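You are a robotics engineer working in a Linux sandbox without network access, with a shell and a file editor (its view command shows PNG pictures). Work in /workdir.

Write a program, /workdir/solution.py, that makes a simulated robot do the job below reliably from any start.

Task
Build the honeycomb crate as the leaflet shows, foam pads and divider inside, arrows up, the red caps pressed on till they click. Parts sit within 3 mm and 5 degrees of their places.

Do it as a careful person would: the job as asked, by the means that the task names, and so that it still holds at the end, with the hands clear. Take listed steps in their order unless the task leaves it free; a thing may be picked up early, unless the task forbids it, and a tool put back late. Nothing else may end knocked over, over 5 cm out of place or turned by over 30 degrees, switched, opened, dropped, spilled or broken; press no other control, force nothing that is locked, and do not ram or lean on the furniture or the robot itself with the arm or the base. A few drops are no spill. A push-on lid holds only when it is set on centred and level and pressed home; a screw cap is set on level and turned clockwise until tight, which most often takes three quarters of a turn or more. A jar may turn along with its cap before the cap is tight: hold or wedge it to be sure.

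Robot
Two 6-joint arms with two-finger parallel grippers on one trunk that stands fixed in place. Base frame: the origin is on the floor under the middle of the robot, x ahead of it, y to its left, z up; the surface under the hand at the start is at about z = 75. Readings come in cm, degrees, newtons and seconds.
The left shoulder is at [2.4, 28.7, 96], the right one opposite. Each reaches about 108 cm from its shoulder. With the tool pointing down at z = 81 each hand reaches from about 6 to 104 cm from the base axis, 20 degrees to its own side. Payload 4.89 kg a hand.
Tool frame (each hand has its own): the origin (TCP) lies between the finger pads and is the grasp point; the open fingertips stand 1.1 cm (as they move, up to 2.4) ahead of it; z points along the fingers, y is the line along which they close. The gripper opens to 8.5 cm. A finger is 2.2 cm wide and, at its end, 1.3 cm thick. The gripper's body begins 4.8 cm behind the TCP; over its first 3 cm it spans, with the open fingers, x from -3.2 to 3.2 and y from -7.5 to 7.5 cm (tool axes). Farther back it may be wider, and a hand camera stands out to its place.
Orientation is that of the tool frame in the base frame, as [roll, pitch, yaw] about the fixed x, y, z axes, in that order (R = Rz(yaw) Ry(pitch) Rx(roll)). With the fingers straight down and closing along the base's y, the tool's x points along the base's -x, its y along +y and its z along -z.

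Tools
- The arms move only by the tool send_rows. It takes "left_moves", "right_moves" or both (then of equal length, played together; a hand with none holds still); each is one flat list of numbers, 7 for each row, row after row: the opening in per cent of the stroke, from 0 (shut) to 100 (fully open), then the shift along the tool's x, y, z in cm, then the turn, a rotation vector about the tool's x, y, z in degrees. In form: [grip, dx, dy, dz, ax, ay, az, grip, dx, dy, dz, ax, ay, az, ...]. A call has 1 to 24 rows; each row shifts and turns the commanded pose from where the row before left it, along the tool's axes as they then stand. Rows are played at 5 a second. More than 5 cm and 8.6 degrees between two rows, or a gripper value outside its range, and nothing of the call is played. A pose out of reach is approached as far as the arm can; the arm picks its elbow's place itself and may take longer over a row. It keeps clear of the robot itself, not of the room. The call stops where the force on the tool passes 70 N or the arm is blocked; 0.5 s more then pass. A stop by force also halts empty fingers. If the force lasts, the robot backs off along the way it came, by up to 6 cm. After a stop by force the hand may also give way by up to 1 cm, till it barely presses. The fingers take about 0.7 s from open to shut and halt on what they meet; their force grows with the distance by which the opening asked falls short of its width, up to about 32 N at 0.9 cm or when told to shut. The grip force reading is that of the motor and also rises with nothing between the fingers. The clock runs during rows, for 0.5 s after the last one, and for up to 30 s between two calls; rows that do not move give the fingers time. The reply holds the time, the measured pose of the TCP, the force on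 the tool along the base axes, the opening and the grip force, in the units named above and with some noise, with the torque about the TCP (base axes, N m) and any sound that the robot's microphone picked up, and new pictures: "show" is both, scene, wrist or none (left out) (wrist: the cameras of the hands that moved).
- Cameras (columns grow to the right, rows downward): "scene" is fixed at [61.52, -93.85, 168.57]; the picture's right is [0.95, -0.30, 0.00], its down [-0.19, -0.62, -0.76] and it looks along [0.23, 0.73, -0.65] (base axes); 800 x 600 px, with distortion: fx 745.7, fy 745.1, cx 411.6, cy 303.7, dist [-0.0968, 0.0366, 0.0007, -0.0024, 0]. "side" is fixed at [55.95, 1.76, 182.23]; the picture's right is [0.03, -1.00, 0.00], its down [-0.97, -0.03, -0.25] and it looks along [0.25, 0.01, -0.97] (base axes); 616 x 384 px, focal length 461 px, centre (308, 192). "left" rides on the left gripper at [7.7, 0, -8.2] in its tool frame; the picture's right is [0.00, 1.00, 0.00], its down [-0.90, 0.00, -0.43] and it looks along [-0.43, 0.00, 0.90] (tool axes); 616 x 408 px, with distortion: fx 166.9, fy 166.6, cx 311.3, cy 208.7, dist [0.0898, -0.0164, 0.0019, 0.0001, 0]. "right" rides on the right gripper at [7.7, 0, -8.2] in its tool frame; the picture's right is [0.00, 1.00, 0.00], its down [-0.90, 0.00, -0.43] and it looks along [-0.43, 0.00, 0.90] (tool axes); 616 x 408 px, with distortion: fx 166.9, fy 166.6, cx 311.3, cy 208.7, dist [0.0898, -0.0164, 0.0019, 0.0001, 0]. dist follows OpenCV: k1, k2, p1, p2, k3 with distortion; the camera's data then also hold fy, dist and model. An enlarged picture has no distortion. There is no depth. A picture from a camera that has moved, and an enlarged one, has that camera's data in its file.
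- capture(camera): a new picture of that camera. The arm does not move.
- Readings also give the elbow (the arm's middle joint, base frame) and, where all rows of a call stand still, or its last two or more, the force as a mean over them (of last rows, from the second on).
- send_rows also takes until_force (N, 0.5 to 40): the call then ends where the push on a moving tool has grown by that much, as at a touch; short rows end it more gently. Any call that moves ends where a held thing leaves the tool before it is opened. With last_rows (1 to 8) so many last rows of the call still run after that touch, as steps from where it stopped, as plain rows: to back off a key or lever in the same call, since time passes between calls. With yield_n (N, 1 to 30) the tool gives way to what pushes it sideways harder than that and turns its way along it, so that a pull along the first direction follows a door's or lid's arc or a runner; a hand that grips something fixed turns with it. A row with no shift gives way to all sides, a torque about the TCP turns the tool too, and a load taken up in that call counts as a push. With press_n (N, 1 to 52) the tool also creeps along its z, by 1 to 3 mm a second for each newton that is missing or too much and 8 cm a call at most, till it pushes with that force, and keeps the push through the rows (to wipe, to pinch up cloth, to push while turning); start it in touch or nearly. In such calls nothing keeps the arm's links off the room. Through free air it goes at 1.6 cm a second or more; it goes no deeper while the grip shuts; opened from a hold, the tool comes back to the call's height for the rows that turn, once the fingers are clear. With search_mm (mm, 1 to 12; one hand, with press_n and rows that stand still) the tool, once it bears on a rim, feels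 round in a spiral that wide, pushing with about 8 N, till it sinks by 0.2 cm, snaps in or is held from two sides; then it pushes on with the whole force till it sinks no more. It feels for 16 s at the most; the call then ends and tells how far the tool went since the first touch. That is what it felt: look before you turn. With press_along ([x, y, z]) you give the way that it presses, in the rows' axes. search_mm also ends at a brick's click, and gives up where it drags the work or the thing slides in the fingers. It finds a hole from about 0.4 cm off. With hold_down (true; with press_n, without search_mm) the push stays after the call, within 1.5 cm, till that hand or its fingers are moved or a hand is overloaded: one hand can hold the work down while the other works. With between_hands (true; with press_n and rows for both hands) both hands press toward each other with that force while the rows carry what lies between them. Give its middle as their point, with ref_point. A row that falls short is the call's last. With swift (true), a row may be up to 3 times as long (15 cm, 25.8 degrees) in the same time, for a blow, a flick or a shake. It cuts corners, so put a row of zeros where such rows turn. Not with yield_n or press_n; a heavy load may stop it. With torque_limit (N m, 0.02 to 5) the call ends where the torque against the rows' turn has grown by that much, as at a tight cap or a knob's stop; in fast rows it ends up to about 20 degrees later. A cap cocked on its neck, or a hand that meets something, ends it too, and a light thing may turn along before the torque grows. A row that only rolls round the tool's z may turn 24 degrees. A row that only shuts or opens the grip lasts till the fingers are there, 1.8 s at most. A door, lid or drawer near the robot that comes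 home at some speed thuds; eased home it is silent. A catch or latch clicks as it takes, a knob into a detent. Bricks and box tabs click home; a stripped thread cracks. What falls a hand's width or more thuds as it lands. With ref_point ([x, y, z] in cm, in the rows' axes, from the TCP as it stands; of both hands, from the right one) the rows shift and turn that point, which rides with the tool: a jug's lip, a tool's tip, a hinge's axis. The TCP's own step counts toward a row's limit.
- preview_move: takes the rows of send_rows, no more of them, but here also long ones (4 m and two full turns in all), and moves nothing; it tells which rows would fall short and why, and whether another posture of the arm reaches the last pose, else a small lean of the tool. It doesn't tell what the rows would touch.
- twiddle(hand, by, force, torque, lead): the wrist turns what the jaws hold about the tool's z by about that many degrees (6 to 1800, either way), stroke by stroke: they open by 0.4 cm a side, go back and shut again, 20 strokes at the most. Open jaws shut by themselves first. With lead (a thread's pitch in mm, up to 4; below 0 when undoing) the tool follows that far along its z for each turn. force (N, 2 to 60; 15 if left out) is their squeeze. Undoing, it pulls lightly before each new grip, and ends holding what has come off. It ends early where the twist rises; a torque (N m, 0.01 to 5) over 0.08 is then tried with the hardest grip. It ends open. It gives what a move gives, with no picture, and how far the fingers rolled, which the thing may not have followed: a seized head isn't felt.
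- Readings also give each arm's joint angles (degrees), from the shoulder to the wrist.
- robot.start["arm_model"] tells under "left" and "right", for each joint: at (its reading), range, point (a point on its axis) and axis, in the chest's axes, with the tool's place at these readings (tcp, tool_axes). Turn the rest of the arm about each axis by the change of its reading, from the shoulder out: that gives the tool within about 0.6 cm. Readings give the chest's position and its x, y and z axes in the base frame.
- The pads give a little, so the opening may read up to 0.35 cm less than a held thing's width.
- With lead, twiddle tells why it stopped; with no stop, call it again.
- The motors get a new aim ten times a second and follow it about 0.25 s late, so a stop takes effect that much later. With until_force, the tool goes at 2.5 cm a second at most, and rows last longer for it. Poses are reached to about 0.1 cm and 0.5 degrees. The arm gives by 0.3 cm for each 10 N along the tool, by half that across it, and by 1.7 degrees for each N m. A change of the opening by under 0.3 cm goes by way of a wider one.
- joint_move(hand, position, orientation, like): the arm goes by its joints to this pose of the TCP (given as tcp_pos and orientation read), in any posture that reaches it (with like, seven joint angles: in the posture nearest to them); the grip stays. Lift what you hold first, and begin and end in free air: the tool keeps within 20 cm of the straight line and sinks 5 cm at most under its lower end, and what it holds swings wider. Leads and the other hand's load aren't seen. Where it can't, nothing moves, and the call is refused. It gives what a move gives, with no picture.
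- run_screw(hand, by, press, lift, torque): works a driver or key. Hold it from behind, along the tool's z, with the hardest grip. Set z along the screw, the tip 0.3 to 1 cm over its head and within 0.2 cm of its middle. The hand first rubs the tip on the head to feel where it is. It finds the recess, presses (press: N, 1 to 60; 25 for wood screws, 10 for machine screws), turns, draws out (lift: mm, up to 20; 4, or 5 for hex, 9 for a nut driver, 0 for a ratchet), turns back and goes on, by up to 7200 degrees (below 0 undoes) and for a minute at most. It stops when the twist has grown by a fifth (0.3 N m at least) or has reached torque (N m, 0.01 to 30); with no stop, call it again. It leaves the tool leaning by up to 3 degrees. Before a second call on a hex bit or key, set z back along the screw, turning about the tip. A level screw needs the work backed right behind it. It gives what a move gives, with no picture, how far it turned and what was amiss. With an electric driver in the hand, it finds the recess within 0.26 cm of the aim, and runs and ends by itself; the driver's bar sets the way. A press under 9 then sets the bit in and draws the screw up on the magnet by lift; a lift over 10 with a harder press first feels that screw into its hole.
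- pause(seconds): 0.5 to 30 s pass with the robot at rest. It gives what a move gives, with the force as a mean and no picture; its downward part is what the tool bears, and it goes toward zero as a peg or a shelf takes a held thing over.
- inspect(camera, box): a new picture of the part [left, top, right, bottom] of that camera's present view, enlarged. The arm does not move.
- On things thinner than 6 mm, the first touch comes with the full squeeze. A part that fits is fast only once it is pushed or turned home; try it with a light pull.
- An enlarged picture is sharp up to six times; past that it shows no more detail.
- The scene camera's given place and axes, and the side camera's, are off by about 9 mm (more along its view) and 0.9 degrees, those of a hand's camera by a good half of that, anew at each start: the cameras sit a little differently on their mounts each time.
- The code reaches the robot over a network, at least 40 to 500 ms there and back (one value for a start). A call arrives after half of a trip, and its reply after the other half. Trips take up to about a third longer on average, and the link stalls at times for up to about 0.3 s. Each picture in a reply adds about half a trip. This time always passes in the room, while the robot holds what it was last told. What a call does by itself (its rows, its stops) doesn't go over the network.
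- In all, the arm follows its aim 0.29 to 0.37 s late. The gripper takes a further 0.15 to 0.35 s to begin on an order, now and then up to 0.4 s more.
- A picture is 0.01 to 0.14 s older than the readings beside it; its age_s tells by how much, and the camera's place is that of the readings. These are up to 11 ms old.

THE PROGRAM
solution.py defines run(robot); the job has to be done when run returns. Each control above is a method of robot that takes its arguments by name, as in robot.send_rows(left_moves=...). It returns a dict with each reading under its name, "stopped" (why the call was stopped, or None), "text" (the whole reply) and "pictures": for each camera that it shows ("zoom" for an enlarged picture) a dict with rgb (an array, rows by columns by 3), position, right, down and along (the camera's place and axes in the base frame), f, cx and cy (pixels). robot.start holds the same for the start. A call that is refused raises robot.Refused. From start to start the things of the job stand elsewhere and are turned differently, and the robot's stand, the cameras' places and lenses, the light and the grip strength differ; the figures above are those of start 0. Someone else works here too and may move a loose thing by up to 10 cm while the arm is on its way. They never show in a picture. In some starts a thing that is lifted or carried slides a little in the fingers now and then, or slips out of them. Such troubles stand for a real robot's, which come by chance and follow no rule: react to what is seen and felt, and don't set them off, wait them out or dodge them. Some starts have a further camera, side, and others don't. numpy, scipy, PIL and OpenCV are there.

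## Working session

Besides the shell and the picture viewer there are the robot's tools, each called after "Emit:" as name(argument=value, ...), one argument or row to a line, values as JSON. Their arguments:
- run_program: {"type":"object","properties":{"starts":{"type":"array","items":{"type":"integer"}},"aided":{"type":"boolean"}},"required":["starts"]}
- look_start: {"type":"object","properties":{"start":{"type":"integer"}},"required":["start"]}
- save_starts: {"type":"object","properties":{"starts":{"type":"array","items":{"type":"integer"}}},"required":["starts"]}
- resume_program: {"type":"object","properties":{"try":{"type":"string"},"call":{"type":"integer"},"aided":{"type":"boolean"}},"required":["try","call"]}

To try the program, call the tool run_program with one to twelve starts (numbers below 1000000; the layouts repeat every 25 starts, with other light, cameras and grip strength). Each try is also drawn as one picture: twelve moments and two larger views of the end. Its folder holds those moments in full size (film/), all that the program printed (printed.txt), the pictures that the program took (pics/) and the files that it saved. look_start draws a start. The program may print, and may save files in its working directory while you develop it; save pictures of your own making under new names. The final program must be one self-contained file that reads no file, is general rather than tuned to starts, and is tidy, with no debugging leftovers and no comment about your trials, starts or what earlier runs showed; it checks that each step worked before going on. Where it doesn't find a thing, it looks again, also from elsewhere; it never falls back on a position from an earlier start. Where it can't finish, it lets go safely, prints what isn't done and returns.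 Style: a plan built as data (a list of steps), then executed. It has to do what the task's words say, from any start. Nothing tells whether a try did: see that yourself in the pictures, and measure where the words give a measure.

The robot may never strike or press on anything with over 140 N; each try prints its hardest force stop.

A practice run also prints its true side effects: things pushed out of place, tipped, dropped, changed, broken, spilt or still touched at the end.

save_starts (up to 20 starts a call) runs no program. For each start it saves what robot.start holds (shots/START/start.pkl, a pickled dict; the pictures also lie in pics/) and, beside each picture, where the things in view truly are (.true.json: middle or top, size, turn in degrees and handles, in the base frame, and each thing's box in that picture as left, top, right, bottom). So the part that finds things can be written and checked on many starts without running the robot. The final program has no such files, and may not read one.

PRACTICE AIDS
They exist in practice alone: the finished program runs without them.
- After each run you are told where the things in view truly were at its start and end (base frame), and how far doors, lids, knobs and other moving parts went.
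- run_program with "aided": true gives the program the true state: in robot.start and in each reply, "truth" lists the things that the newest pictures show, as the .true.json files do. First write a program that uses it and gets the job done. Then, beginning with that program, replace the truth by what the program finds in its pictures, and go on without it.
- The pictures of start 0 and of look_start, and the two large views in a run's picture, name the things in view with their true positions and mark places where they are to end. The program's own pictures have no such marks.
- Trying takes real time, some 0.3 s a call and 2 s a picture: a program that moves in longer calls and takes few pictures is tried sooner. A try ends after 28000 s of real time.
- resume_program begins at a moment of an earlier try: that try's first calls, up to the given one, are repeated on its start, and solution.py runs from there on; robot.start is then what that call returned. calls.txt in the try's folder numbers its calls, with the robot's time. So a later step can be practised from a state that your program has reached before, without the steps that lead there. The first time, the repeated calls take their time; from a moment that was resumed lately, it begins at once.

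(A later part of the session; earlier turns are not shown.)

```bash
cd /workdir; cat src/d_hands.py src/e_grips.py
```

```text
# ---------------------------------------------------------------- the hands

WIDE = 8.5                  # the gripper's full opening
NARROWEST = 22.0            # an enlarged picture takes in at least this much of the scene


@dataclass(eq=False)
class Thing:
    shape: Shape
    pose: np.ndarray        # where it is, or was last known to be
    home: np.ndarray        # where it was at the start
    state: str = 'loose'    # loose, held, lost or built
    place: np.ndarray = None    # on the base, once it has been chosen for one
    pressed: bool = False   # it has clicked, or has been pushed home

    @property
    def boxes(self):
        return self.shape.solids.at(self.pose)

    @property
    def middle(self):
        return apply(self.pose, self.shape.middle)


@dataclass
class Load:
    """A thing in the fingers, and its pose in the tool's frame."""
    thing: Thing
    hold: np.ndarray
    width: float            # between the fingers
    release: float          # their opening as they let go


class Link:
    """The line to the robot: keeps the last readings and what was heard."""

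    def __init__(self, robot):
        self.robot, self.readings, self.clicks = robot, robot.start, 0

    def play(self, side, rows, **guards):
        moves = {f'{side}_moves': [float(value) for row in rows for value in row]}
        self.readings = self.robot.send_rows(**moves, **guards)
        sounds = [line for line in self.readings['text'].splitlines() if line.startswith('heard')]
        self.clicks += any(word in line for line in sounds for word in ('snap', 'click'))
        return self.readings['stopped']


class Hand:
    """One arm: what it can reach, the room that it takes, and its moves."""

    def __init__(self, link, side):
        self.link, self.side, self.sign = link, side, 1 if side == 'left' else -1
        self.camera, self.lens, self.load = Camera(), link.readings['pictures'][side], None
        self.camera.adapt(self.lens['rgb'])
        self.aim, self.grip = self.pose, min(self.opening, WIDE)
        model = link.readings['arm_model'][side]
        points, axes = np.array(model['point']), unit(np.array(model['axis']))
        self.shoulder = points[0] + link.readings['chest position']
        self.upper_arm = np.linalg.norm(np.cross(points[3] - points[1], axes[1]))
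        self.forearm = np.linalg.norm(np.cross(points[4] - points[3], axes[1]))
        self.offset = (points[5] - points[0]) @ axes[1]
        self.wrist = abs((points[6] - points[5]) @ axes[5])
        self.length = abs((model['tcp'] - points[5]) @ axes[6])

    @property
    def pose(self):
        pose = shift(*self.link.readings[f'{self.side}_tcp_pos'])
        angles = self.link.readings[f'{self.side}_orientation']
        pose[:3, :3] = Rotation.from_euler('xyz', angles, degrees=True).as_matrix()
        return pose

    @property
    def opening(self):
        return self.link.readings[f'{self.side}_width']

    @property
    def force(self):
        return np.array(self.link.readings[f'{self.side}_ft_force'])

    def knuckles(self, poses):
        """The frames where the first two wrist axes cross: x along the second, y the first."""
        wrist = poses[:, :3, 3] - self.length * poses[:, :3, 2]
        x, y, _ = (wrist - self.shoulder).T
        bearing = np.arctan2(y, x) - np.arcsin(self.offset / np.maximum(np.hypot(x, y), 20))
        across = np.c_[-np.sin(bearing), np.cos(bearing), 0 * x]
        out = unit(np.cross(poses[:, :3, 2], across))
        frames = np.tile(np.eye(4), (len(poses), 1, 1))
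        frames[:, :3] = np.stack([out, across, np.cross(out, across), wrist - self.wrist * out], 2)
        return frames

    def rolls(self, poses):
        out = self.knuckles(poses)[:, :3, 0]
        return np.degrees(np.arctan2((poses[:, :3, 1] * out).sum(1),
                                     -(poses[:, :3, 0] * out).sum(1)))

    def slack(self, poses):
        """How much reach is left at each pose; negative where the arm cannot take it."""
        knuckles = self.knuckles(poses)
        span = np.linalg.norm(np.cross(knuckles[:, :3, 3] - self.shoulder, knuckles[:, :3, 1]),
                              axis=1)
        sideways = np.abs((poses[:, :3, 2] * knuckles[:, :3, 1]).sum(1))
        return np.min([self.upper_arm + self.forearm - 0.5 - span, span - 25,
                       0.3 * (169 - np.abs(self.rolls(poses))), 20 * (0.87 - sideways)], axis=0)

    def body(self, poses, opening):
        """The boxes of the gripper, the wrist and the forearm at each pose."""
        knuckles = self.knuckles(poses)
        across = knuckles[:, :3, 1]
        joint = knuckles[:, :3, 3] - self.offset * across
        span = np.linalg.norm(joint - self.shoulder, axis=1, keepdims=True)
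        back = (self.shoulder - joint) / span
        cosine = ((span ** 2 + self.forearm ** 2 - self.upper_arm ** 2)
                  / (2 * span * self.forearm)).clip(-1, 1)
        to_elbow = cosine * back + np.sqrt(1 - cosine ** 2) * np.cross(across, back)
        forearms = knuckles.copy()
        forearms[:, :3] = np.stack([to_elbow, across, np.cross(to_elbow, across), joint], 2)
        housings = Boxes.spanning((-6, 10, -4, 4, -4, 4), (-4, 4, 0, 19 * self.sign, -4, 4))
        return Boxes.join([gripper_boxes(opening).at(poses), housings.at(knuckles),
                           Boxes.spanning((0, self.forearm + 5, -5, 5, -5, 5)).at(forearms)])

    def boxes_at(self, pose, opening):
        body = self.body(pose[None], opening)
        return Boxes(body.frames[0], body.half)

    @property
    def boxes(self):
        return self.boxes_at(self.pose, self.opening)

    def play(self, rows, **guards):
        """Plays the rows; tells whether they were cut short. Notices a load that is lost."""
        stopped = None
        for first in range(0, len(rows), 24):
            stopped = self.link.play(self.side, rows[first:first + 24], **guards)
            if stopped:
                self.aim = self.pose
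                break
        if self.load and (self.opening < 0.6 * self.load.width or 'left the' in (stopped or '')):
            thing = self.load.thing
            thing.state, thing.pose, self.load = 'lost', self.pose @ self.load.hold, None
            raise Trouble(f'the {thing.shape.name} slipped out of the fingers')
        return bool(stopped)

    def move(self, *waypoints, step=3.0, **guards):
        """Goes straight from waypoint to waypoint; tells whether the move was cut short."""
        self.aim[:3, 3] = self.pose[:3, 3]
        grip, rows = min(100, 100 * self.grip / WIDE), []
        for waypoint in waypoints:
            rows += [[grip, 0, 0, 0, 0, 0, 0]] if rows else []
            for pose in between(self.aim, waypoint, step, 7.0):
                change, self.aim = inv(self.aim) @ pose, pose
                rows.append([grip, *change[:3, 3], *rotation_vector(change)])
        return self.play(rows, **guards)

    def feel(self, *waypoints, force=6):
        """A slow move that ends at a touch; tells whether it did."""
        return self.move(*waypoints, step=0.5, until_force=force)

    def settle(self, goal, point=(0, 0, 0)):
        """Creeps on till the given point of the tool is where the goal puts it."""
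        for _ in range(5):
            error = apply(goal, point) - apply(self.pose, point)
            if (np.abs(error) < (0.07, 0.07, 0.12)).all():
                break
            nudged = goal.copy()
            nudged[:3, 3] = self.pose[:3, 3] + error
            if self.feel(nudged):
                break

    def set_grip(self, opening):
        self.grip = opening
        self.play([[min(100, 100 * opening / WIDE), 0, 0, 0, 0, 0, 0]])

    def picture(self, points, body):
        """An enlarged view of the points, or of all that the camera sees if there are none."""
        size = np.array(self.lens['rgb'].shape[1::-1])
        low, high = np.zeros(2), size
        local = apply(inv(self.pose @ CAMERA @ twist(self.camera.error)), points)
        local = local[local[:, 2] > 1]
        if len(local):
            slopes = (local[:, :2] / local[:, 2:]).clip(-2, 2)
            squared = (slopes ** 2).sum(1, keepdims=True).clip(max=4)
            k1, k2 = self.lens['dist'][:2]
            pixels = slopes * (1 + k1 * squared + k2 * squared ** 2) * self.lens['f']
            pixels += self.lens['cx'], self.lens['cy']
            least = size / size[0] * NARROWEST * self.lens['f'] / local[:, 2].mean()
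            span = np.minimum(np.maximum(np.ptp(pixels, axis=0) + 12, least), size)
            low = ((pixels.min(0) + pixels.max(0) - span) / 2).clip(0, size - span)
            high = low + span
        reply = self.link.robot.inspect(camera=self.side, box=[int(v) for v in (*low, *high)])
        return View(reply['pictures']['zoom'], self.camera, self.pose, body)


# ---------------------------------------------------------------- ways to hold the parts

@dataclass
class Grips:
    """Ways to hold a kind of part across one of its widths."""
    width: float            # between the fingers
    opening: float          # of the fingers around it
    release: float          # of the fingers as they let go
    tools: np.ndarray       # the tool's poses in the part's frame
    costs: np.ndarray       # how poor each of them is


def grips(shape, width, opening, sites, sides=(0, 180), tilts=range(-20, 61, 5), release=None):
    """Each site is a frame to close on, how far the fingertips pass it, and a cost."""
    fan = twist([[0, 0, 0, 0, 180 - tilt, 0] for tilt in tilts])
    tools = np.concatenate([site @ turn(z=side) @ fan @ shift(z=depth - fingertip(width))
                            for site, depth, _ in sites for side in sides])
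    costs = np.repeat([cost for _, _, cost in sites], len(sides) * len(fan))
    fits = gripper_boxes(opening).at(tools).gaps(shape.solids) > 0.1
    return Grips(width, opening, release or opening, tools[fits], costs[fits])


def pad_grips():
    sites = [(shift(x, 0, z) @ turn(x=roll), 0, 0.1 * abs(x) + 0.05 * abs(roll) + z)
             for x in (0, 2.5, -2.5, 5, -5) for z in (1.0, 1.2, 1.4)
             for roll in (0, 6, -6, 12, -12)]
    return [grips(PAD, 4.8, 6.6, sites, tilts=range(-25, 46, 5), release=5.5)]


def post_grips():
    """Across two of its flat sides, or, for one that lies on its flanges, across their tips."""
    square_on = [(turn(z=side) @ shift(0, 0.55, z), depth, 0.15 * (8.2 - z) + 1.8 - depth)
                 for side in (0, -90)
                 for z, depth in ((8.2, 1.8), (7.0, 1.8), (5.5, 1.8), (8.2, 0.5), (5.5, 0.5))]
    diagonal = [(turn(z=-45) @ shift(0, 0.88, z) @ turn(z=90), 0.6, 2.0) for z in (8.2, 6, 4)]
    return [grips(POST, 3.1, 4.8, square_on, tilts=range(-130, 131, 5)),
            grips(POST, 4.15, 5.8, diagonal, tilts=range(-130, 131, 10))]


def board_grips(shape):
    """At the upper edge, or, to turn the board over, at any other."""
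    length, _, height = shape.size
    upper = [(shift(x, 0, height - depth), 0, 0.15 * abs(x) + 0.8 * (2.8 - depth))
             for x in (0, 1.2, -1.2, 2.4, -2.4, 3.6, -3.6, 5, -5)
             for depth in (2.8, 2.4, 2.0, 1.6, 1.2)]
    others = [(shift(z=height / 2) @ turn(y=angle) @ shift(share * along, 0, out / 2 - depth),
               0, 2 + 0.8 * (2.4 - depth))
              for angle, along, out in ((90, height, length), (-90, height, length),
                                        (180, length, height), (0, length, height))
              for share in (0, 0.2, -0.2, 0.4, -0.4) for depth in (2.4, 1.3)]
    return [grips(shape, 1.0, 2.0, upper),
            grips(shape, 1.0, 2.4, others, tilts=range(-70, 71, 10), release=2.0)]


def lid_grips():
    sites = [(shift(x, 0, z), 0, 0.25 * abs(x) + 0.5 * z)
             for x in (0, 2, -2, 4, -4) for z in (2.1, 2.6)]
    return [grips(LID, 4.0, 6.2, sites)]


def cap_grips():
    """From above, or, for one that has fallen over, from any side."""
    above = [(shift(z=1.0), depth, 2 * (0.7 - depth))
             for depth in (0.7, 0.55, 0.4, 0.25, 0.1, -0.05)]
    aslant = [(shift(z=0.9), depth, 2.5 - depth) for depth in (0.8, 0.4, 0.0)]
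    tilts = [sign * tilt for sign in (1, -1) for tilt in range(30, 166, 15)]
    return [grips(CAP, 2.8, 4.6, above, range(0, 360, 15), range(-10, 51, 5)),
            grips(CAP, 2.8, 4.6, aslant, range(0, 360, 15), tilts)]


GRIPS = {PAD: pad_grips(), POST: post_grips(), LID: lid_grips(), CAP: cap_grips(),
         **{shape: board_grips(shape) for shape in BOARDS}}


def raised(tools, heights):
    """The tool poses moved in the most upward way in which the fingers slide off a part."""
    closing, ahead = tools[..., :3, 1], tools[..., :3, 2]
    way = unit(UP - closing * closing[..., 2:] - ahead * np.abs(closing[..., 2:]))
    tools = tools.copy()
    tools[..., :3, 3] += way * np.asarray(heights)[..., None]
    return tools


def hovering(tool, thing):
    """The tool's pose raised till the fingertips are clear of the part."""
    tools = raised(np.tile(tool, (30, 1, 1)), np.arange(30) / 2)
    tips = Boxes.spanning((-1.1, 1.1, -1, 1, -2, 2.4)).at(tools)
    return tools[np.argmax(np.r_[tips.gaps(thing.boxes)[:-1] > 1.9, True])]


def viewpoint(point, azimuth, tilt, distance, above=18):
    """The tool pose whose camera has the point that many degrees above its axis."""
    tool = leaning(azimuth, tilt)
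    return shift(*(point - apply(tool @ CAMERA @ turn(x=above), (0, 0, distance)))) @ tool
```

```bash
cd /workdir; cat src/f_cell.py src/g_choice.py
```

```text
# ---------------------------------------------------------------- the work cell: ways and looks

BENCH_GUESS = 75.0
TALLEST = 14.0              # no part on the bench stands higher
ROOM_ON_THE_LEFT = 53.0     # from the base to the room's wall
ROOM_BEHIND = 28.0          # from the base to where the leaflets may stand


def around(point, radius, height=0.0):
    """Points that outline a round region."""
    return np.array(barrel((radius, -height / 2), (radius, height / 2), sides=8)) + point


class Passage:
    """The room that one hand has for a move, with or without a load."""

    def __init__(self, hand, obstacles, openings, load=None):
        self.hand, self.obstacles, self.openings, self.load = hand, obstacles, set(openings), load

    def gaps(self, poses):
        """The distance from all obstacles at each pose; far below zero out of reach."""
        bodies = [self.hand.body(poses, opening) for opening in self.openings]
        if self.load:
            bodies.append(self.load.thing.shape.solids.at(poses @ self.load.hold))
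        gaps = np.min([body.gaps(self.obstacles) for body in bodies], axis=0)
        return np.where(self.hand.slack(poses) > -0.4, gaps, -99.0)

    def least_gap(self, waypoints):
        legs = [between(a, b, 1.5, 4.0) for a, b in zip(waypoints, waypoints[1:])]
        poses = np.concatenate([waypoints[:1], *legs])
        return self.gaps(poses).min() if self.hand.slack(poses).min() > -0.4 else -99.0

    def freed(self, pose):
        """The pose lifted till the load is out of its guides."""
        poses = lifted(np.arange(3, 14, 0.5)) @ pose
        return poses[np.argmax(self.gaps(poses) > 0.6)]

    def column(self, pose):
        """Poses above one, drawn back where reach runs out, to which the way is straight."""
        poses = lifted(np.arange(0, 30, 1.5)) @ pose
        lack = (0.8 - self.hand.slack(poses)).clip(0, 8)
        back = unit((self.hand.shoulder - pose[:3, 3]) * (1, 1, 0))
        poses[:, :3, 3] += np.outer(1.2 * (lack - lack[0]).clip(0), back)
        gaps = self.gaps(poses)
        tight = min(0.2, gaps[0] - 0.3)
        passable = np.cumprod(gaps >= tight).astype(bool)
        for index in np.nonzero(passable & (lack > 0))[0]:
            passable[index] = self.least_gap([pose, poses[index]]) >= tight
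        return [(pose, gap) for pose, gap in zip(poses[passable], gaps[passable]) if gap > 0.4]

    def crossing(self, a, b):
        """The straight way between two poses, on which the wrist does not wind past its stop."""
        middle = midway(a, b)
        first, half, last = self.hand.rolls(np.array([a, middle, b]))
        return [a, b] if abs(first - last) < 160 else [
            a, middle @ turn(z=(first + last) / 2 - half), b]

    def detour(self, a, b):
        middle = (a[:3, 3] + b[:3, 3]) / 2 + RANDOM.uniform((-22, -12, -3), (3, 12, 14))
        azimuth = heading(middle - self.hand.shoulder) + RANDOM.uniform(-60, 60)
        return [a, shift(*middle) @ leaning(azimuth, RANDOM.uniform(0, 35)), b]

    def route(self, start, goal):
        """Waypoints that lead up and over to above the goal: low, short and well clear of all."""
        wanted = 2.2 + (0.12 * self.load.thing.shape.radius if self.load else 0)

        def cost(waypoints, gap):
            points = np.array(waypoints)[:, :3, 3]
            length = np.linalg.norm(np.diff(points, axis=0), axis=1).sum()
            return length + 2 * points[:, 2].mean() + 15 * max(0, wanted - gap)

        pairs = [([a, b], min(gap_a, gap_b)) for (a, gap_a), (b, gap_b)
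                 in itertools.product(self.column(start), self.column(goal))]
        pairs.sort(key=lambda pair: cost(*pair))
        best, lowest = None, np.inf
        for ends, gap in pairs:
            if cost(ends, gap) >= lowest:
                break
            waypoints = self.crossing(*ends)
            gap = self.least_gap(waypoints)
            if gap > 0.4 and cost(ends, gap) < lowest:
                best, lowest = waypoints, cost(ends, gap)
        for index in RANDOM.integers(len(pairs), size=150) if pairs and best is None else ():
            waypoints = self.detour(*pairs[index][0])
            gap = self.least_gap(waypoints)
            if gap > 0.4 and cost(waypoints, gap) < lowest:
                best, lowest = waypoints, cost(waypoints, gap)
        if best is None:
            raise Trouble(f'there is no free way for the {self.hand.side} hand')
        return best


class Cell:
    """What is known of the bench, and how the hands get about over it and look at it."""

    def __init__(self, robot):
        self.link = Link(robot)
        self.hands = [Hand(self.link, side) for side in ('left', 'right')]
        self.base, self.things, self.fixtures = None, [], []
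        self.bench = BENCH_GUESS

    def other(self, hand):
        return self.hands[hand is self.hands[0]]

    def nearer_hand(self, point):
        return min(self.hands, key=lambda hand: np.linalg.norm(hand.shoulder - point))

    def solids(self, *without):
        things = [thing for thing in [self.base, *self.things] if thing and thing not in without]
        return self.fixtures + [thing.boxes for thing in things
                                if thing.state in ('loose', 'built')]

    def room(self):
        """The bench, the wall, and all space that a part not yet found may take."""
        lost = [thing for thing in self.things if thing.state == 'lost']
        charted = self.fixtures and not lost
        spans = [(30, 200, -150, 150, 0, self.bench + (0 if charted else TALLEST))]
        for thing in lost:
            x, y, z = thing.middle
            spans += [(x - 12, x + 12, y - 12, y + 12, 0,
                       min(z + thing.shape.size[2] / 2, self.bench + 22))]
        if self.base:
            spans += [(-50, 200, self.base.pose[1, 3] + ROOM_ON_THE_LEFT, 150, 0, 200)]
        return Boxes.spanning(*spans)

    @property
    def leaflets(self):
        foot = shift(self.base.pose[0, 3] + ROOM_BEHIND, self.base.pose[1, 3], self.bench)
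        return Boxes.spanning((0, 30, -90, 28, 0, 40)).at(foot @ turn(y=20))

    def passage(self, hand, *openings):
        obstacles = Boxes.join([self.room(), self.other(hand).boxes, *self.solids()])
        return Passage(hand, obstacles, [round(hand.opening, 1), *openings], hand.load)

    def prospect(self, hand, thing, openings, load=None):
        """The room that a hand will have to work on a thing, while the other hand watches."""
        watcher = self.other(hand)
        obstacles = [self.room(), watcher.boxes_at(self.lookout(watcher), WIDE)]
        return Passage(hand, Boxes.join(obstacles + self.solids(thing)), openings, load)

    def over_base(self, point):
        return (np.abs(apply(inv(self.base.pose), point)[:2]) < BASE.size[:2] / 2).all()

    def travel(self, hand, goal, opening=WIDE):
        """Takes the hand to a pose; empty fingers take the opening on the way."""
        opening = hand.grip if hand.load else opening
        if max(difference(hand.pose, goal)) < 0.7 and hand.grip == opening:
            return
        waypoints = self.passage(hand, *[] if hand.load else [opening]).route(hand.pose, goal)
        hand.grip = opening
        if hand.move(*waypoints):
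            raise Trouble(f'the {hand.side} hand was stopped on its way')
        if difference(waypoints[-1], goal)[0] > 0.1 and hand.feel(goal, force=10):
            hand.feel(shift(z=1.5) @ hand.pose, force=20)

    def park(self, hand):
        self.travel(hand, shift(52, 32 * hand.sign, self.bench + 33) @ leaning(0, 0))

    def lookout(self, hand):
        """A pose well back on the hand's own side, with its camera on the crate."""
        crate = apply(self.base.home, (0, 0, WALL_HEIGHT))
        return viewpoint(crate, -45 * hand.sign, 35, 46, above=3)

    def watch(self, hand):
        self.travel(hand, self.lookout(hand))

    def picture(self, hand, points):
        return hand.picture(points, Boxes.join([arm.boxes for arm in self.hands]))

    def look(self, point, radius, count, *without):
        """Views of a region from sides that differ as much as reach and the way of sight allow."""
        hand = self.nearer_hand(point)
        self.watch(self.other(hand))
        near = max(19.0, 1.6 * radius)
        poses = np.array([viewpoint(point, azimuth, tilt, distance)
                          for azimuth in range(-120, 121, 20) for tilt in (0, 12, 24, 36, 46)
                          for distance in (near, near + 6, near + 13)])
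        room = self.passage(hand, WIDE).gaps(poses), hand.body(poses, WIDE).gaps(self.leaflets)
        poses = poses[np.min([*room, hand.slack(poses)], axis=0) > 2.5]
        eyes = (poses @ CAMERA)[:, :3, 3]
        rays = unit(eyes - point)
        spots = around(point + UP, radius / 2)[::2]
        solids = Boxes.join(self.solids(*without))
        merit = np.array([(solids.first_hits(eye, spots - eye) > 1).mean() for eye in eyes])
        merit += rays[:, 2] - 0.012 * np.linalg.norm(eyes - point, axis=1)
        merit += RANDOM.uniform(0, 0.05, len(eyes))
        novelty, views = np.full(len(eyes), 0.55), []
        for _ in range(min(count + 3, len(poses))):
            best = np.argmax(merit + novelty)
            novelty = np.minimum(novelty, np.linalg.norm(rays - rays[best], axis=1))
            merit[best] = -9
            try:
                self.travel(hand, poses[best])
            except Trouble:
                continue
            views.append(self.picture(hand, around(point, radius, min(radius, 12))))
            if len(views) == count:
                return views
        raise Trouble('there is no place to look from')


# ---------------------------------------------------------------- finding the parts

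STATIONS = [(10, 30), (17, 3), (-2, -28), (13, -27), (22, 30), (0, 22), (6, -20), (5, -38)]


def resting(shape, centre, extent, floor, step):
    """Poses of a shape that stands on the floor, on a grid around the centre."""
    xs, ys = (np.arange(-half, half + step, step) for half in extent)
    count = 1 if shape is CAP else round(6.3 * shape.radius / shape.turns / step / 1.3)
    count = 12 if shape is POST else count
    yaws = np.arange(count) * 360 / shape.turns / count
    x, y, yaw = (grid.ravel() for grid in np.meshgrid(xs + centre[0], ys + centre[1], yaws))
    return twist(np.c_[x, y, 0 * x + floor, 0 * x, 0 * x, yaw]).astype(np.float32)


class Finder(Cell):
    """Finds the base and the parts, at the start and whenever one has gone astray."""

    def find_base(self):
        """Finds the base, and calibrates both cameras on it."""
        for hand in self.hands:
            self.park(hand)
        for ahead, aside, hand in itertools.product((72, 55), (8, 30), self.hands):
            spot = np.array([ahead, aside * hand.sign, self.bench])
            self.travel(hand, viewpoint(spot, 0, 12, 40))
            view = self.picture(hand, np.zeros((0, 3)))
            seeds = resting(BASE, spot, (25, 40), self.bench + DECK_HEIGHT, 1.5)
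            matcher = Matcher(BASE, [view])
            fits = matcher.discover(matcher.shortlist(seeds, 0.7, 500), (2, 2, 2, 0, 0, 8), 4)
            if fits and fits[0].sure:
                break
            self.park(hand)
        else:
            raise Trouble('the base is not to be seen')
        found = [fits[0].pose @ turn(z=180 * (fits[0].pose[1, 0] < 0))]
        for hand in (hand, self.other(hand)):
            found.append(self.calibrate_on(hand, found[-1]))
            self.park(hand)
        if difference(*found[1:])[0] > 0.3:
            raise Trouble('the two cameras do not agree on where the base is')
        pose = midway(*found[1:])
        self.base, self.bench = Thing(BASE, pose, pose, 'built'), pose[2, 3] - DECK_HEIGHT

    def calibrate_on(self, hand, base):
        stations = [(0, 25, 24, 20, 0), (-75, 28, 24, 20, 9), (-95, 0, 24, 20, -9),
                    (-30, -12, 27, 20, 0), (0, 3, 22, 30, 12), (75, 0, 24, 20, 0),
                    (60, 18, 25, 20, -8), (-45, 35, 50, -5, 0)]
        deck = apply(base, block(-14, 14, -10.7, 10.7, -1, 1))
        views = []
        for azimuth, tilt, distance, above, aside in stations:
            pose = viewpoint(base[:3, 3], azimuth * hand.sign, tilt, distance, above)
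            try:
                self.travel(hand, pose @ shift(y=aside * hand.sign))
            except Trouble:
                continue
            views.append(self.picture(hand, deck))
        fit = calibrate(hand.camera, views, base) if len(views) > 4 else None
        if not fit or fit.edges < 0.7:
            raise Trouble(f'the {hand.side} camera cannot be calibrated on the base')
        return fit.pose

    def vacant(self, shape, poses):
        """At which of the poses the shape would not take the room of a known part."""
        known = [thing.shape.core.at(thing.pose) for thing in [self.base, *self.things]
                 if thing.state in ('loose', 'built')]
        return shape.core.at(poses).gaps(Boxes.join(known), far=0.0) > -0.4

    def spot(self, shape, views, centre):
        """Yields fits of parts of a shape, not yet known, that stand upright around the centre."""
        held_up = shape is POST or shape in BOARDS
        step = {LID: 1.5, PAD: 1.2, POST: 0.9}.get(shape, 0.7)
        spread = (step * 1.3, step * 1.3, 0, 0, 0, {CAP: 0, POST: 25}.get(shape, 8))
        seeds = resting(shape, centre, (17, 15), self.bench + held_up * HOLDER_HEIGHT, step)
        seeds = Matcher(shape, views, self.solids()).shortlist(seeds, step / 2, 4000)
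        while len(seeds):
            matcher = Matcher(shape, views, self.solids())
            seeds = matcher.shortlist(seeds[self.vacant(shape, seeds)], step / 2, 4000)
            fits = [fit for fit in matcher.discover(seeds, spread, 4)
                    if fit.good and self.vacant(shape, fit.pose)[0]]
            if not fits:
                return
            yield fits[0]

    def stations(self):
        """Points to look at, which together cover the bench on both sides of the base."""
        return [self.base.pose[:3, 3] + (x, y, 2 - DECK_HEIGHT) for x, y in STATIONS]

    def scrutinise(self, fit):
        """The fit again, from closer views of its own."""
        shape = fit.shape
        views = self.look(apply(fit.pose, shape.middle), shape.radius + 3, 3)
        matcher = Matcher(shape, views, self.solids())
        swing = min(30, 50 / shape.radius)
        fits = [matcher.fit(fit.pose, (0.8, 0.8, 0, 0, 0, swing / 2)),
                matcher.fit(fit.pose, (0.8, 0.8, 0.8, swing, swing, swing), tries=3000)]
        fit = fits[int(fits[1].beats(fits[0], 0.04))]
        return matcher.right_way(max([fit, *matcher.look_alikes(fit.pose)], key=Fit.merit))

    def find_parts(self, needed):
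        """Looks over the bench till all the needed parts are found."""
        def missing(shape):
            return needed.count(shape) - sum(thing.shape is shape for thing in self.things)

        for point in self.stations() * 2:
            if not any(map(missing, needed)):
                break
            views = self.look(point, 18, 4)
            for shape in (LID, PAD, CAP, POST, LONG_WALL, DIVIDER, SHORT_WALL):
                if shape is SHORT_WALL and missing(LONG_WALL) + missing(DIVIDER):
                    continue
                for fit in itertools.islice(self.spot(shape, views, point), missing(shape)):
                    if fit.likely and (not fit.sure or fit.pose[2, 2] < 0):
                        fit = self.scrutinise(fit)
                    if not fit.sure:
                        break
                    self.things.append(Thing(shape, fit.pose, shape.upright(fit.pose)))
        lacking = sorted({shape.name for shape in needed if missing(shape)})
        if lacking:
            raise Trouble(f'not found on the bench: {", ".join(lacking)}')
        self.add_fixtures()

    def add_fixtures(self):
        """Notes the holder and the rack, which lie under the posts and the boards."""
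        for thing in self.things:
            if thing.shape is POST:
                spans = (-3, 3, -3, 3, -HOLDER_HEIGHT, 0), (-0.5, 0.5, -0.5, 0.5, 0, PEG_HEIGHT)
            elif thing.shape in BOARDS:
                spans = [(-11, 11, -2, 2, -HOLDER_HEIGHT, 0)]
                spans += [(-9, 9, 0.7 * side, 1.2 * side, 0, RAIL_HEIGHT) for side in (1, -1)]
            else:
                continue
            self.fixtures.append(Boxes.spanning(*spans).at(thing.home))

    def strewn(self, shape, centre, count):
        """Random poses in which a part may have come down on what stands around the centre."""
        cells = np.mgrid[-80:80, -80:80].reshape(2, -1).T * 0.5
        eye = np.r_[centre[:2], 1e4]
        rays = np.c_[cells, np.full(len(cells), self.bench - eye[2])]
        depth = Boxes.join(self.solids()).first_hits(eye, rays).clip(max=1)
        relief = (eye[2] + depth * rays[:, 2]).reshape(160, 160).astype(np.float32)
        sides = twist([[0, 0, 0, x, y, 0] for x, y in
                       ((0, 0), (0, 0), (180, 0), (90, 0), (-90, 0), (0, 90), (0, -90))])
        points = np.r_[shape.points[:50], shape.coats[0][1][:24]] - shape.middle
        batches = []
        for _ in range(count // 10000):
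            tilt = unit(RANDOM.normal(size=(10000, 2))) * 60 * RANDOM.uniform(size=(10000, 1)) ** 2
            spot = RANDOM.uniform(-1, 1, (10000, 6)) * (17, 17, 0, 0, 0, 180)
            poses = twist(spot) @ twist(np.pad(tilt, ((0, 0), (3, 1))))
            poses = (poses @ sides[RANDOM.integers(len(sides), size=10000)]).astype(np.float32)
            x, y, z = Matcher.turned(poses, points) + poses[:, :3, 3].T[..., None]
            lifts = np.sort(relief[(2 * x + 80).astype(int), (2 * y + 80).astype(int)] - z)
            poses[:, 2, 3] = lifts[np.arange(10000), -RANDOM.choice((1, 2, 6), 10000)]
            batches.append(shift(*centre[:2]) @ poses @ shift(*-shape.middle))
        return np.concatenate(batches).astype(np.float32)

    def trace(self, shape, views, centre, hints):
        """The fit of a part, not yet known, that lies in any way around the centre; or None."""
        matcher = Matcher(shape, views, self.solids())
        swing = min(30, 70 / shape.radius)
        fits = [matcher.fit(hint, (1, 1, 1, swing, swing, swing)) for hint in hints]
        if not any(fit.sure and self.vacant(shape, fit.pose)[0] for fit in fits):
            seeds = matcher.shortlist(self.strewn(shape, centre, 300000), 0.7, 3000)
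            seeds = matcher.breed(seeds[self.vacant(shape, seeds)])
            fits += matcher.discover(seeds, (1, 1, 1, swing, swing, swing), 6)
            fits += itertools.islice(self.spot(shape, views, centre), 1)
        fits = [fit for fit in fits if fit.good and self.vacant(shape, fit.pose)[0]]
        return max(fits, key=Fit.merit, default=None)

    def audit(self, views):
        """Notes which of the loose parts in view are no longer where they were."""
        for thing in self.things:
            matcher = thing.state == 'loose' and Matcher(thing.shape, views, self.solids(thing))
            fit = matcher and matcher.judge(thing.pose)
            if fit and fit.count > 150 and fit.edges < 0.5:
                if matcher.fit(thing.pose, (0.4, 0.4, 0.2, 2, 2, 2)).edges < 0.55:
                    thing.state = 'lost'

    def relocate(self, thing):
        """Looks for a part that has been moved or dropped, first where it was last."""
        shape, last = thing.shape, np.r_[thing.middle[:2], self.bench + 2]
        below = Boxes.join(self.solids()).first_hits(last + 40 * UP, -UP[None])[0]
        last[2] += max(0, 42 - below)
        hints = [thing.pose] + ([] if thing.place is None else [self.base.pose @ thing.place])
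        stations = sorted(self.stations(), key=lambda point: np.linalg.norm(point - last))
        for point in [last, *stations[:5]]:
            views = self.look(point, 16, 4)
            fit = self.trace(shape, views, point, hints)
            fit = fit and fit.likely and self.scrutinise(fit)
            if fit and fit.sure:
                thing.pose = shape.upright(fit.pose) if shape in (PAD, DIVIDER) else fit.pose
                thing.state = 'loose'
                return self.audit(views)
        raise Trouble(f'the {shape.name} is not to be found', 4)


# ---------------------------------------------------------------- choosing a grasp

APPROACH = 2.5              # a part pauses this far above its guides, to be looked at


@dataclass
class Target:
    """Poses at any of which a part may be set down."""
    poses: np.ndarray
    entry: float = 0.0      # height over them at which it meets its guides
    drop: float = 0.0       # height over them at which it is let go


@dataclass
class Grasp:
    """Which hand takes which thing in what way, and where it brings it."""
    hand: Hand
    thing: Thing
    grips: Grips
    tool: np.ndarray        # in the thing's frame
    goal: np.ndarray
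    entry: float
    cost: float


class Stops:
    """Tool poses at a thing. Their room is checked only as they come into question."""

    def __init__(self, cell, hand, thing, tools, openings, rise=4.0):
        self.hand, self.tools, self.leaflets = hand, tools, cell.leaflets
        self.passage = cell.prospect(hand, thing, openings)
        slack = np.minimum(hand.slack(tools), hand.slack(shift(z=rise) @ tools))
        tilt = np.degrees(np.arccos(-tools[:, 2, 2].clip(-1, 1)))
        winding = np.abs(hand.rolls(tools))
        self.costs = (0.02 * tilt + 0.15 * (5 - slack).clip(0) + 0.01 * (winding - 110).clip(0)
                      + 1.5 * (-tools[:, 2, 0]).clip(0))
        self.checked = (slack < 0.3) | (tools[:, 2, 3] - 29 * tools[:, 2, 2] < cell.bench + 4)
        self.costs[self.checked] = np.inf

    def check(self, indices):
        indices = np.unique(indices[~self.checked[indices]])
        self.checked[indices] = True
        for height in (0, 0.7, 2.2, 4.5):
            indices = indices[np.isfinite(self.costs[indices])]
            if not len(indices):
                return
            gaps = self.passage.gaps(raised(self.tools[indices], height))
            self.costs[indices] += np.where(gaps < 0.2, np.inf, 0.5 * (0.9 - gaps).clip(0))
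        behind = self.hand.body(self.tools[indices], WIDE).gaps(self.leaflets)
        self.costs[indices] += 0.3 * (1 - behind).clip(0)

    def best(self, extra=0.0):
        """The index of the cheapest pose, and its cost."""
        while True:
            order = np.argsort(self.costs + extra)[:60]
            if self.checked[order[0]]:
                return order[0], (self.costs + extra)[order[0]]
            self.check(order)


def easiest(cell, hand, thing, grips, target, chance, limit):
    """The cheapest of these grips that suits both ends of the carry, if it is under the limit."""
    picks = Stops(cell, hand, thing, thing.pose @ grips.tools, (grips.opening, grips.width))
    usable = np.nonzero(picks.costs + grips.costs < limit)[0]
    if not len(usable):
        return None
    goals, count = target.poses, len(usable)
    tools = shift(z=target.drop) @ goals[:, None] @ grips.tools[usable]
    places = Stops(cell, hand, thing, tools.reshape(-1, 4, 4), (grips.release, grips.width),
                   max(4, target.entry + APPROACH - target.drop))
    lengths = np.array([difference(thing.pose, goal) for goal in goals]) @ (0.02, 0.004)
    fixed = grips.costs[usable] + RANDOM.uniform(0, chance, count) + lengths[:, None]
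    fixed += 0.01 * abs(thing.middle[1] - hand.shoulder[1])
    for _ in range(200):
        costs = fixed + picks.costs[usable] + places.costs.reshape(-1, count)
        ways = np.argsort(costs.min(0))[:40]
        ends = costs.argmin(0)[ways]
        if costs.min() >= limit:
            break
        if picks.checked[usable[ways[0]]] and places.checked[ends[0] * count + ways[0]]:
            return Grasp(hand, thing, grips, grips.tools[usable[ways[0]]], goals[ends[0]],
                         target.entry, costs.min())
        picks.check(usable[ways])
        places.check((ends * count + ways)[np.isfinite(picks.costs[usable[ways]])])
    return None


def can_carry(cell, grasp):
    load = Load(grasp.thing, inv(grasp.tool), grasp.grips.width, grasp.grips.release)
    passage = cell.prospect(grasp.hand, grasp.thing, [load.width], load)
    try:
        return bool(passage.route(passage.freed(grasp.thing.pose @ grasp.tool),
                                  shift(z=grasp.entry + APPROACH) @ grasp.goal @ grasp.tool))
    except Trouble:
        return False


def best_grasp(cell, things, targets, chance):
    """The easiest way to bring one of the things to the first target that allows it, or None.

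    Chance blurs the costs, so that a way that has failed need not be chosen again.
    """
    for target in targets:
        for blur in (chance, chance + 1, chance + 3, chance + 6):
            best = None
            for grips, thing, hand in itertools.product(GRIPS[things[0].shape], things, cell.hands):
                limit = best.cost if best else np.inf
                best = easiest(cell, hand, thing, grips, target, blur, limit) or best
            if not best:
                break
            if can_carry(cell, best):
                return best
    return None
```

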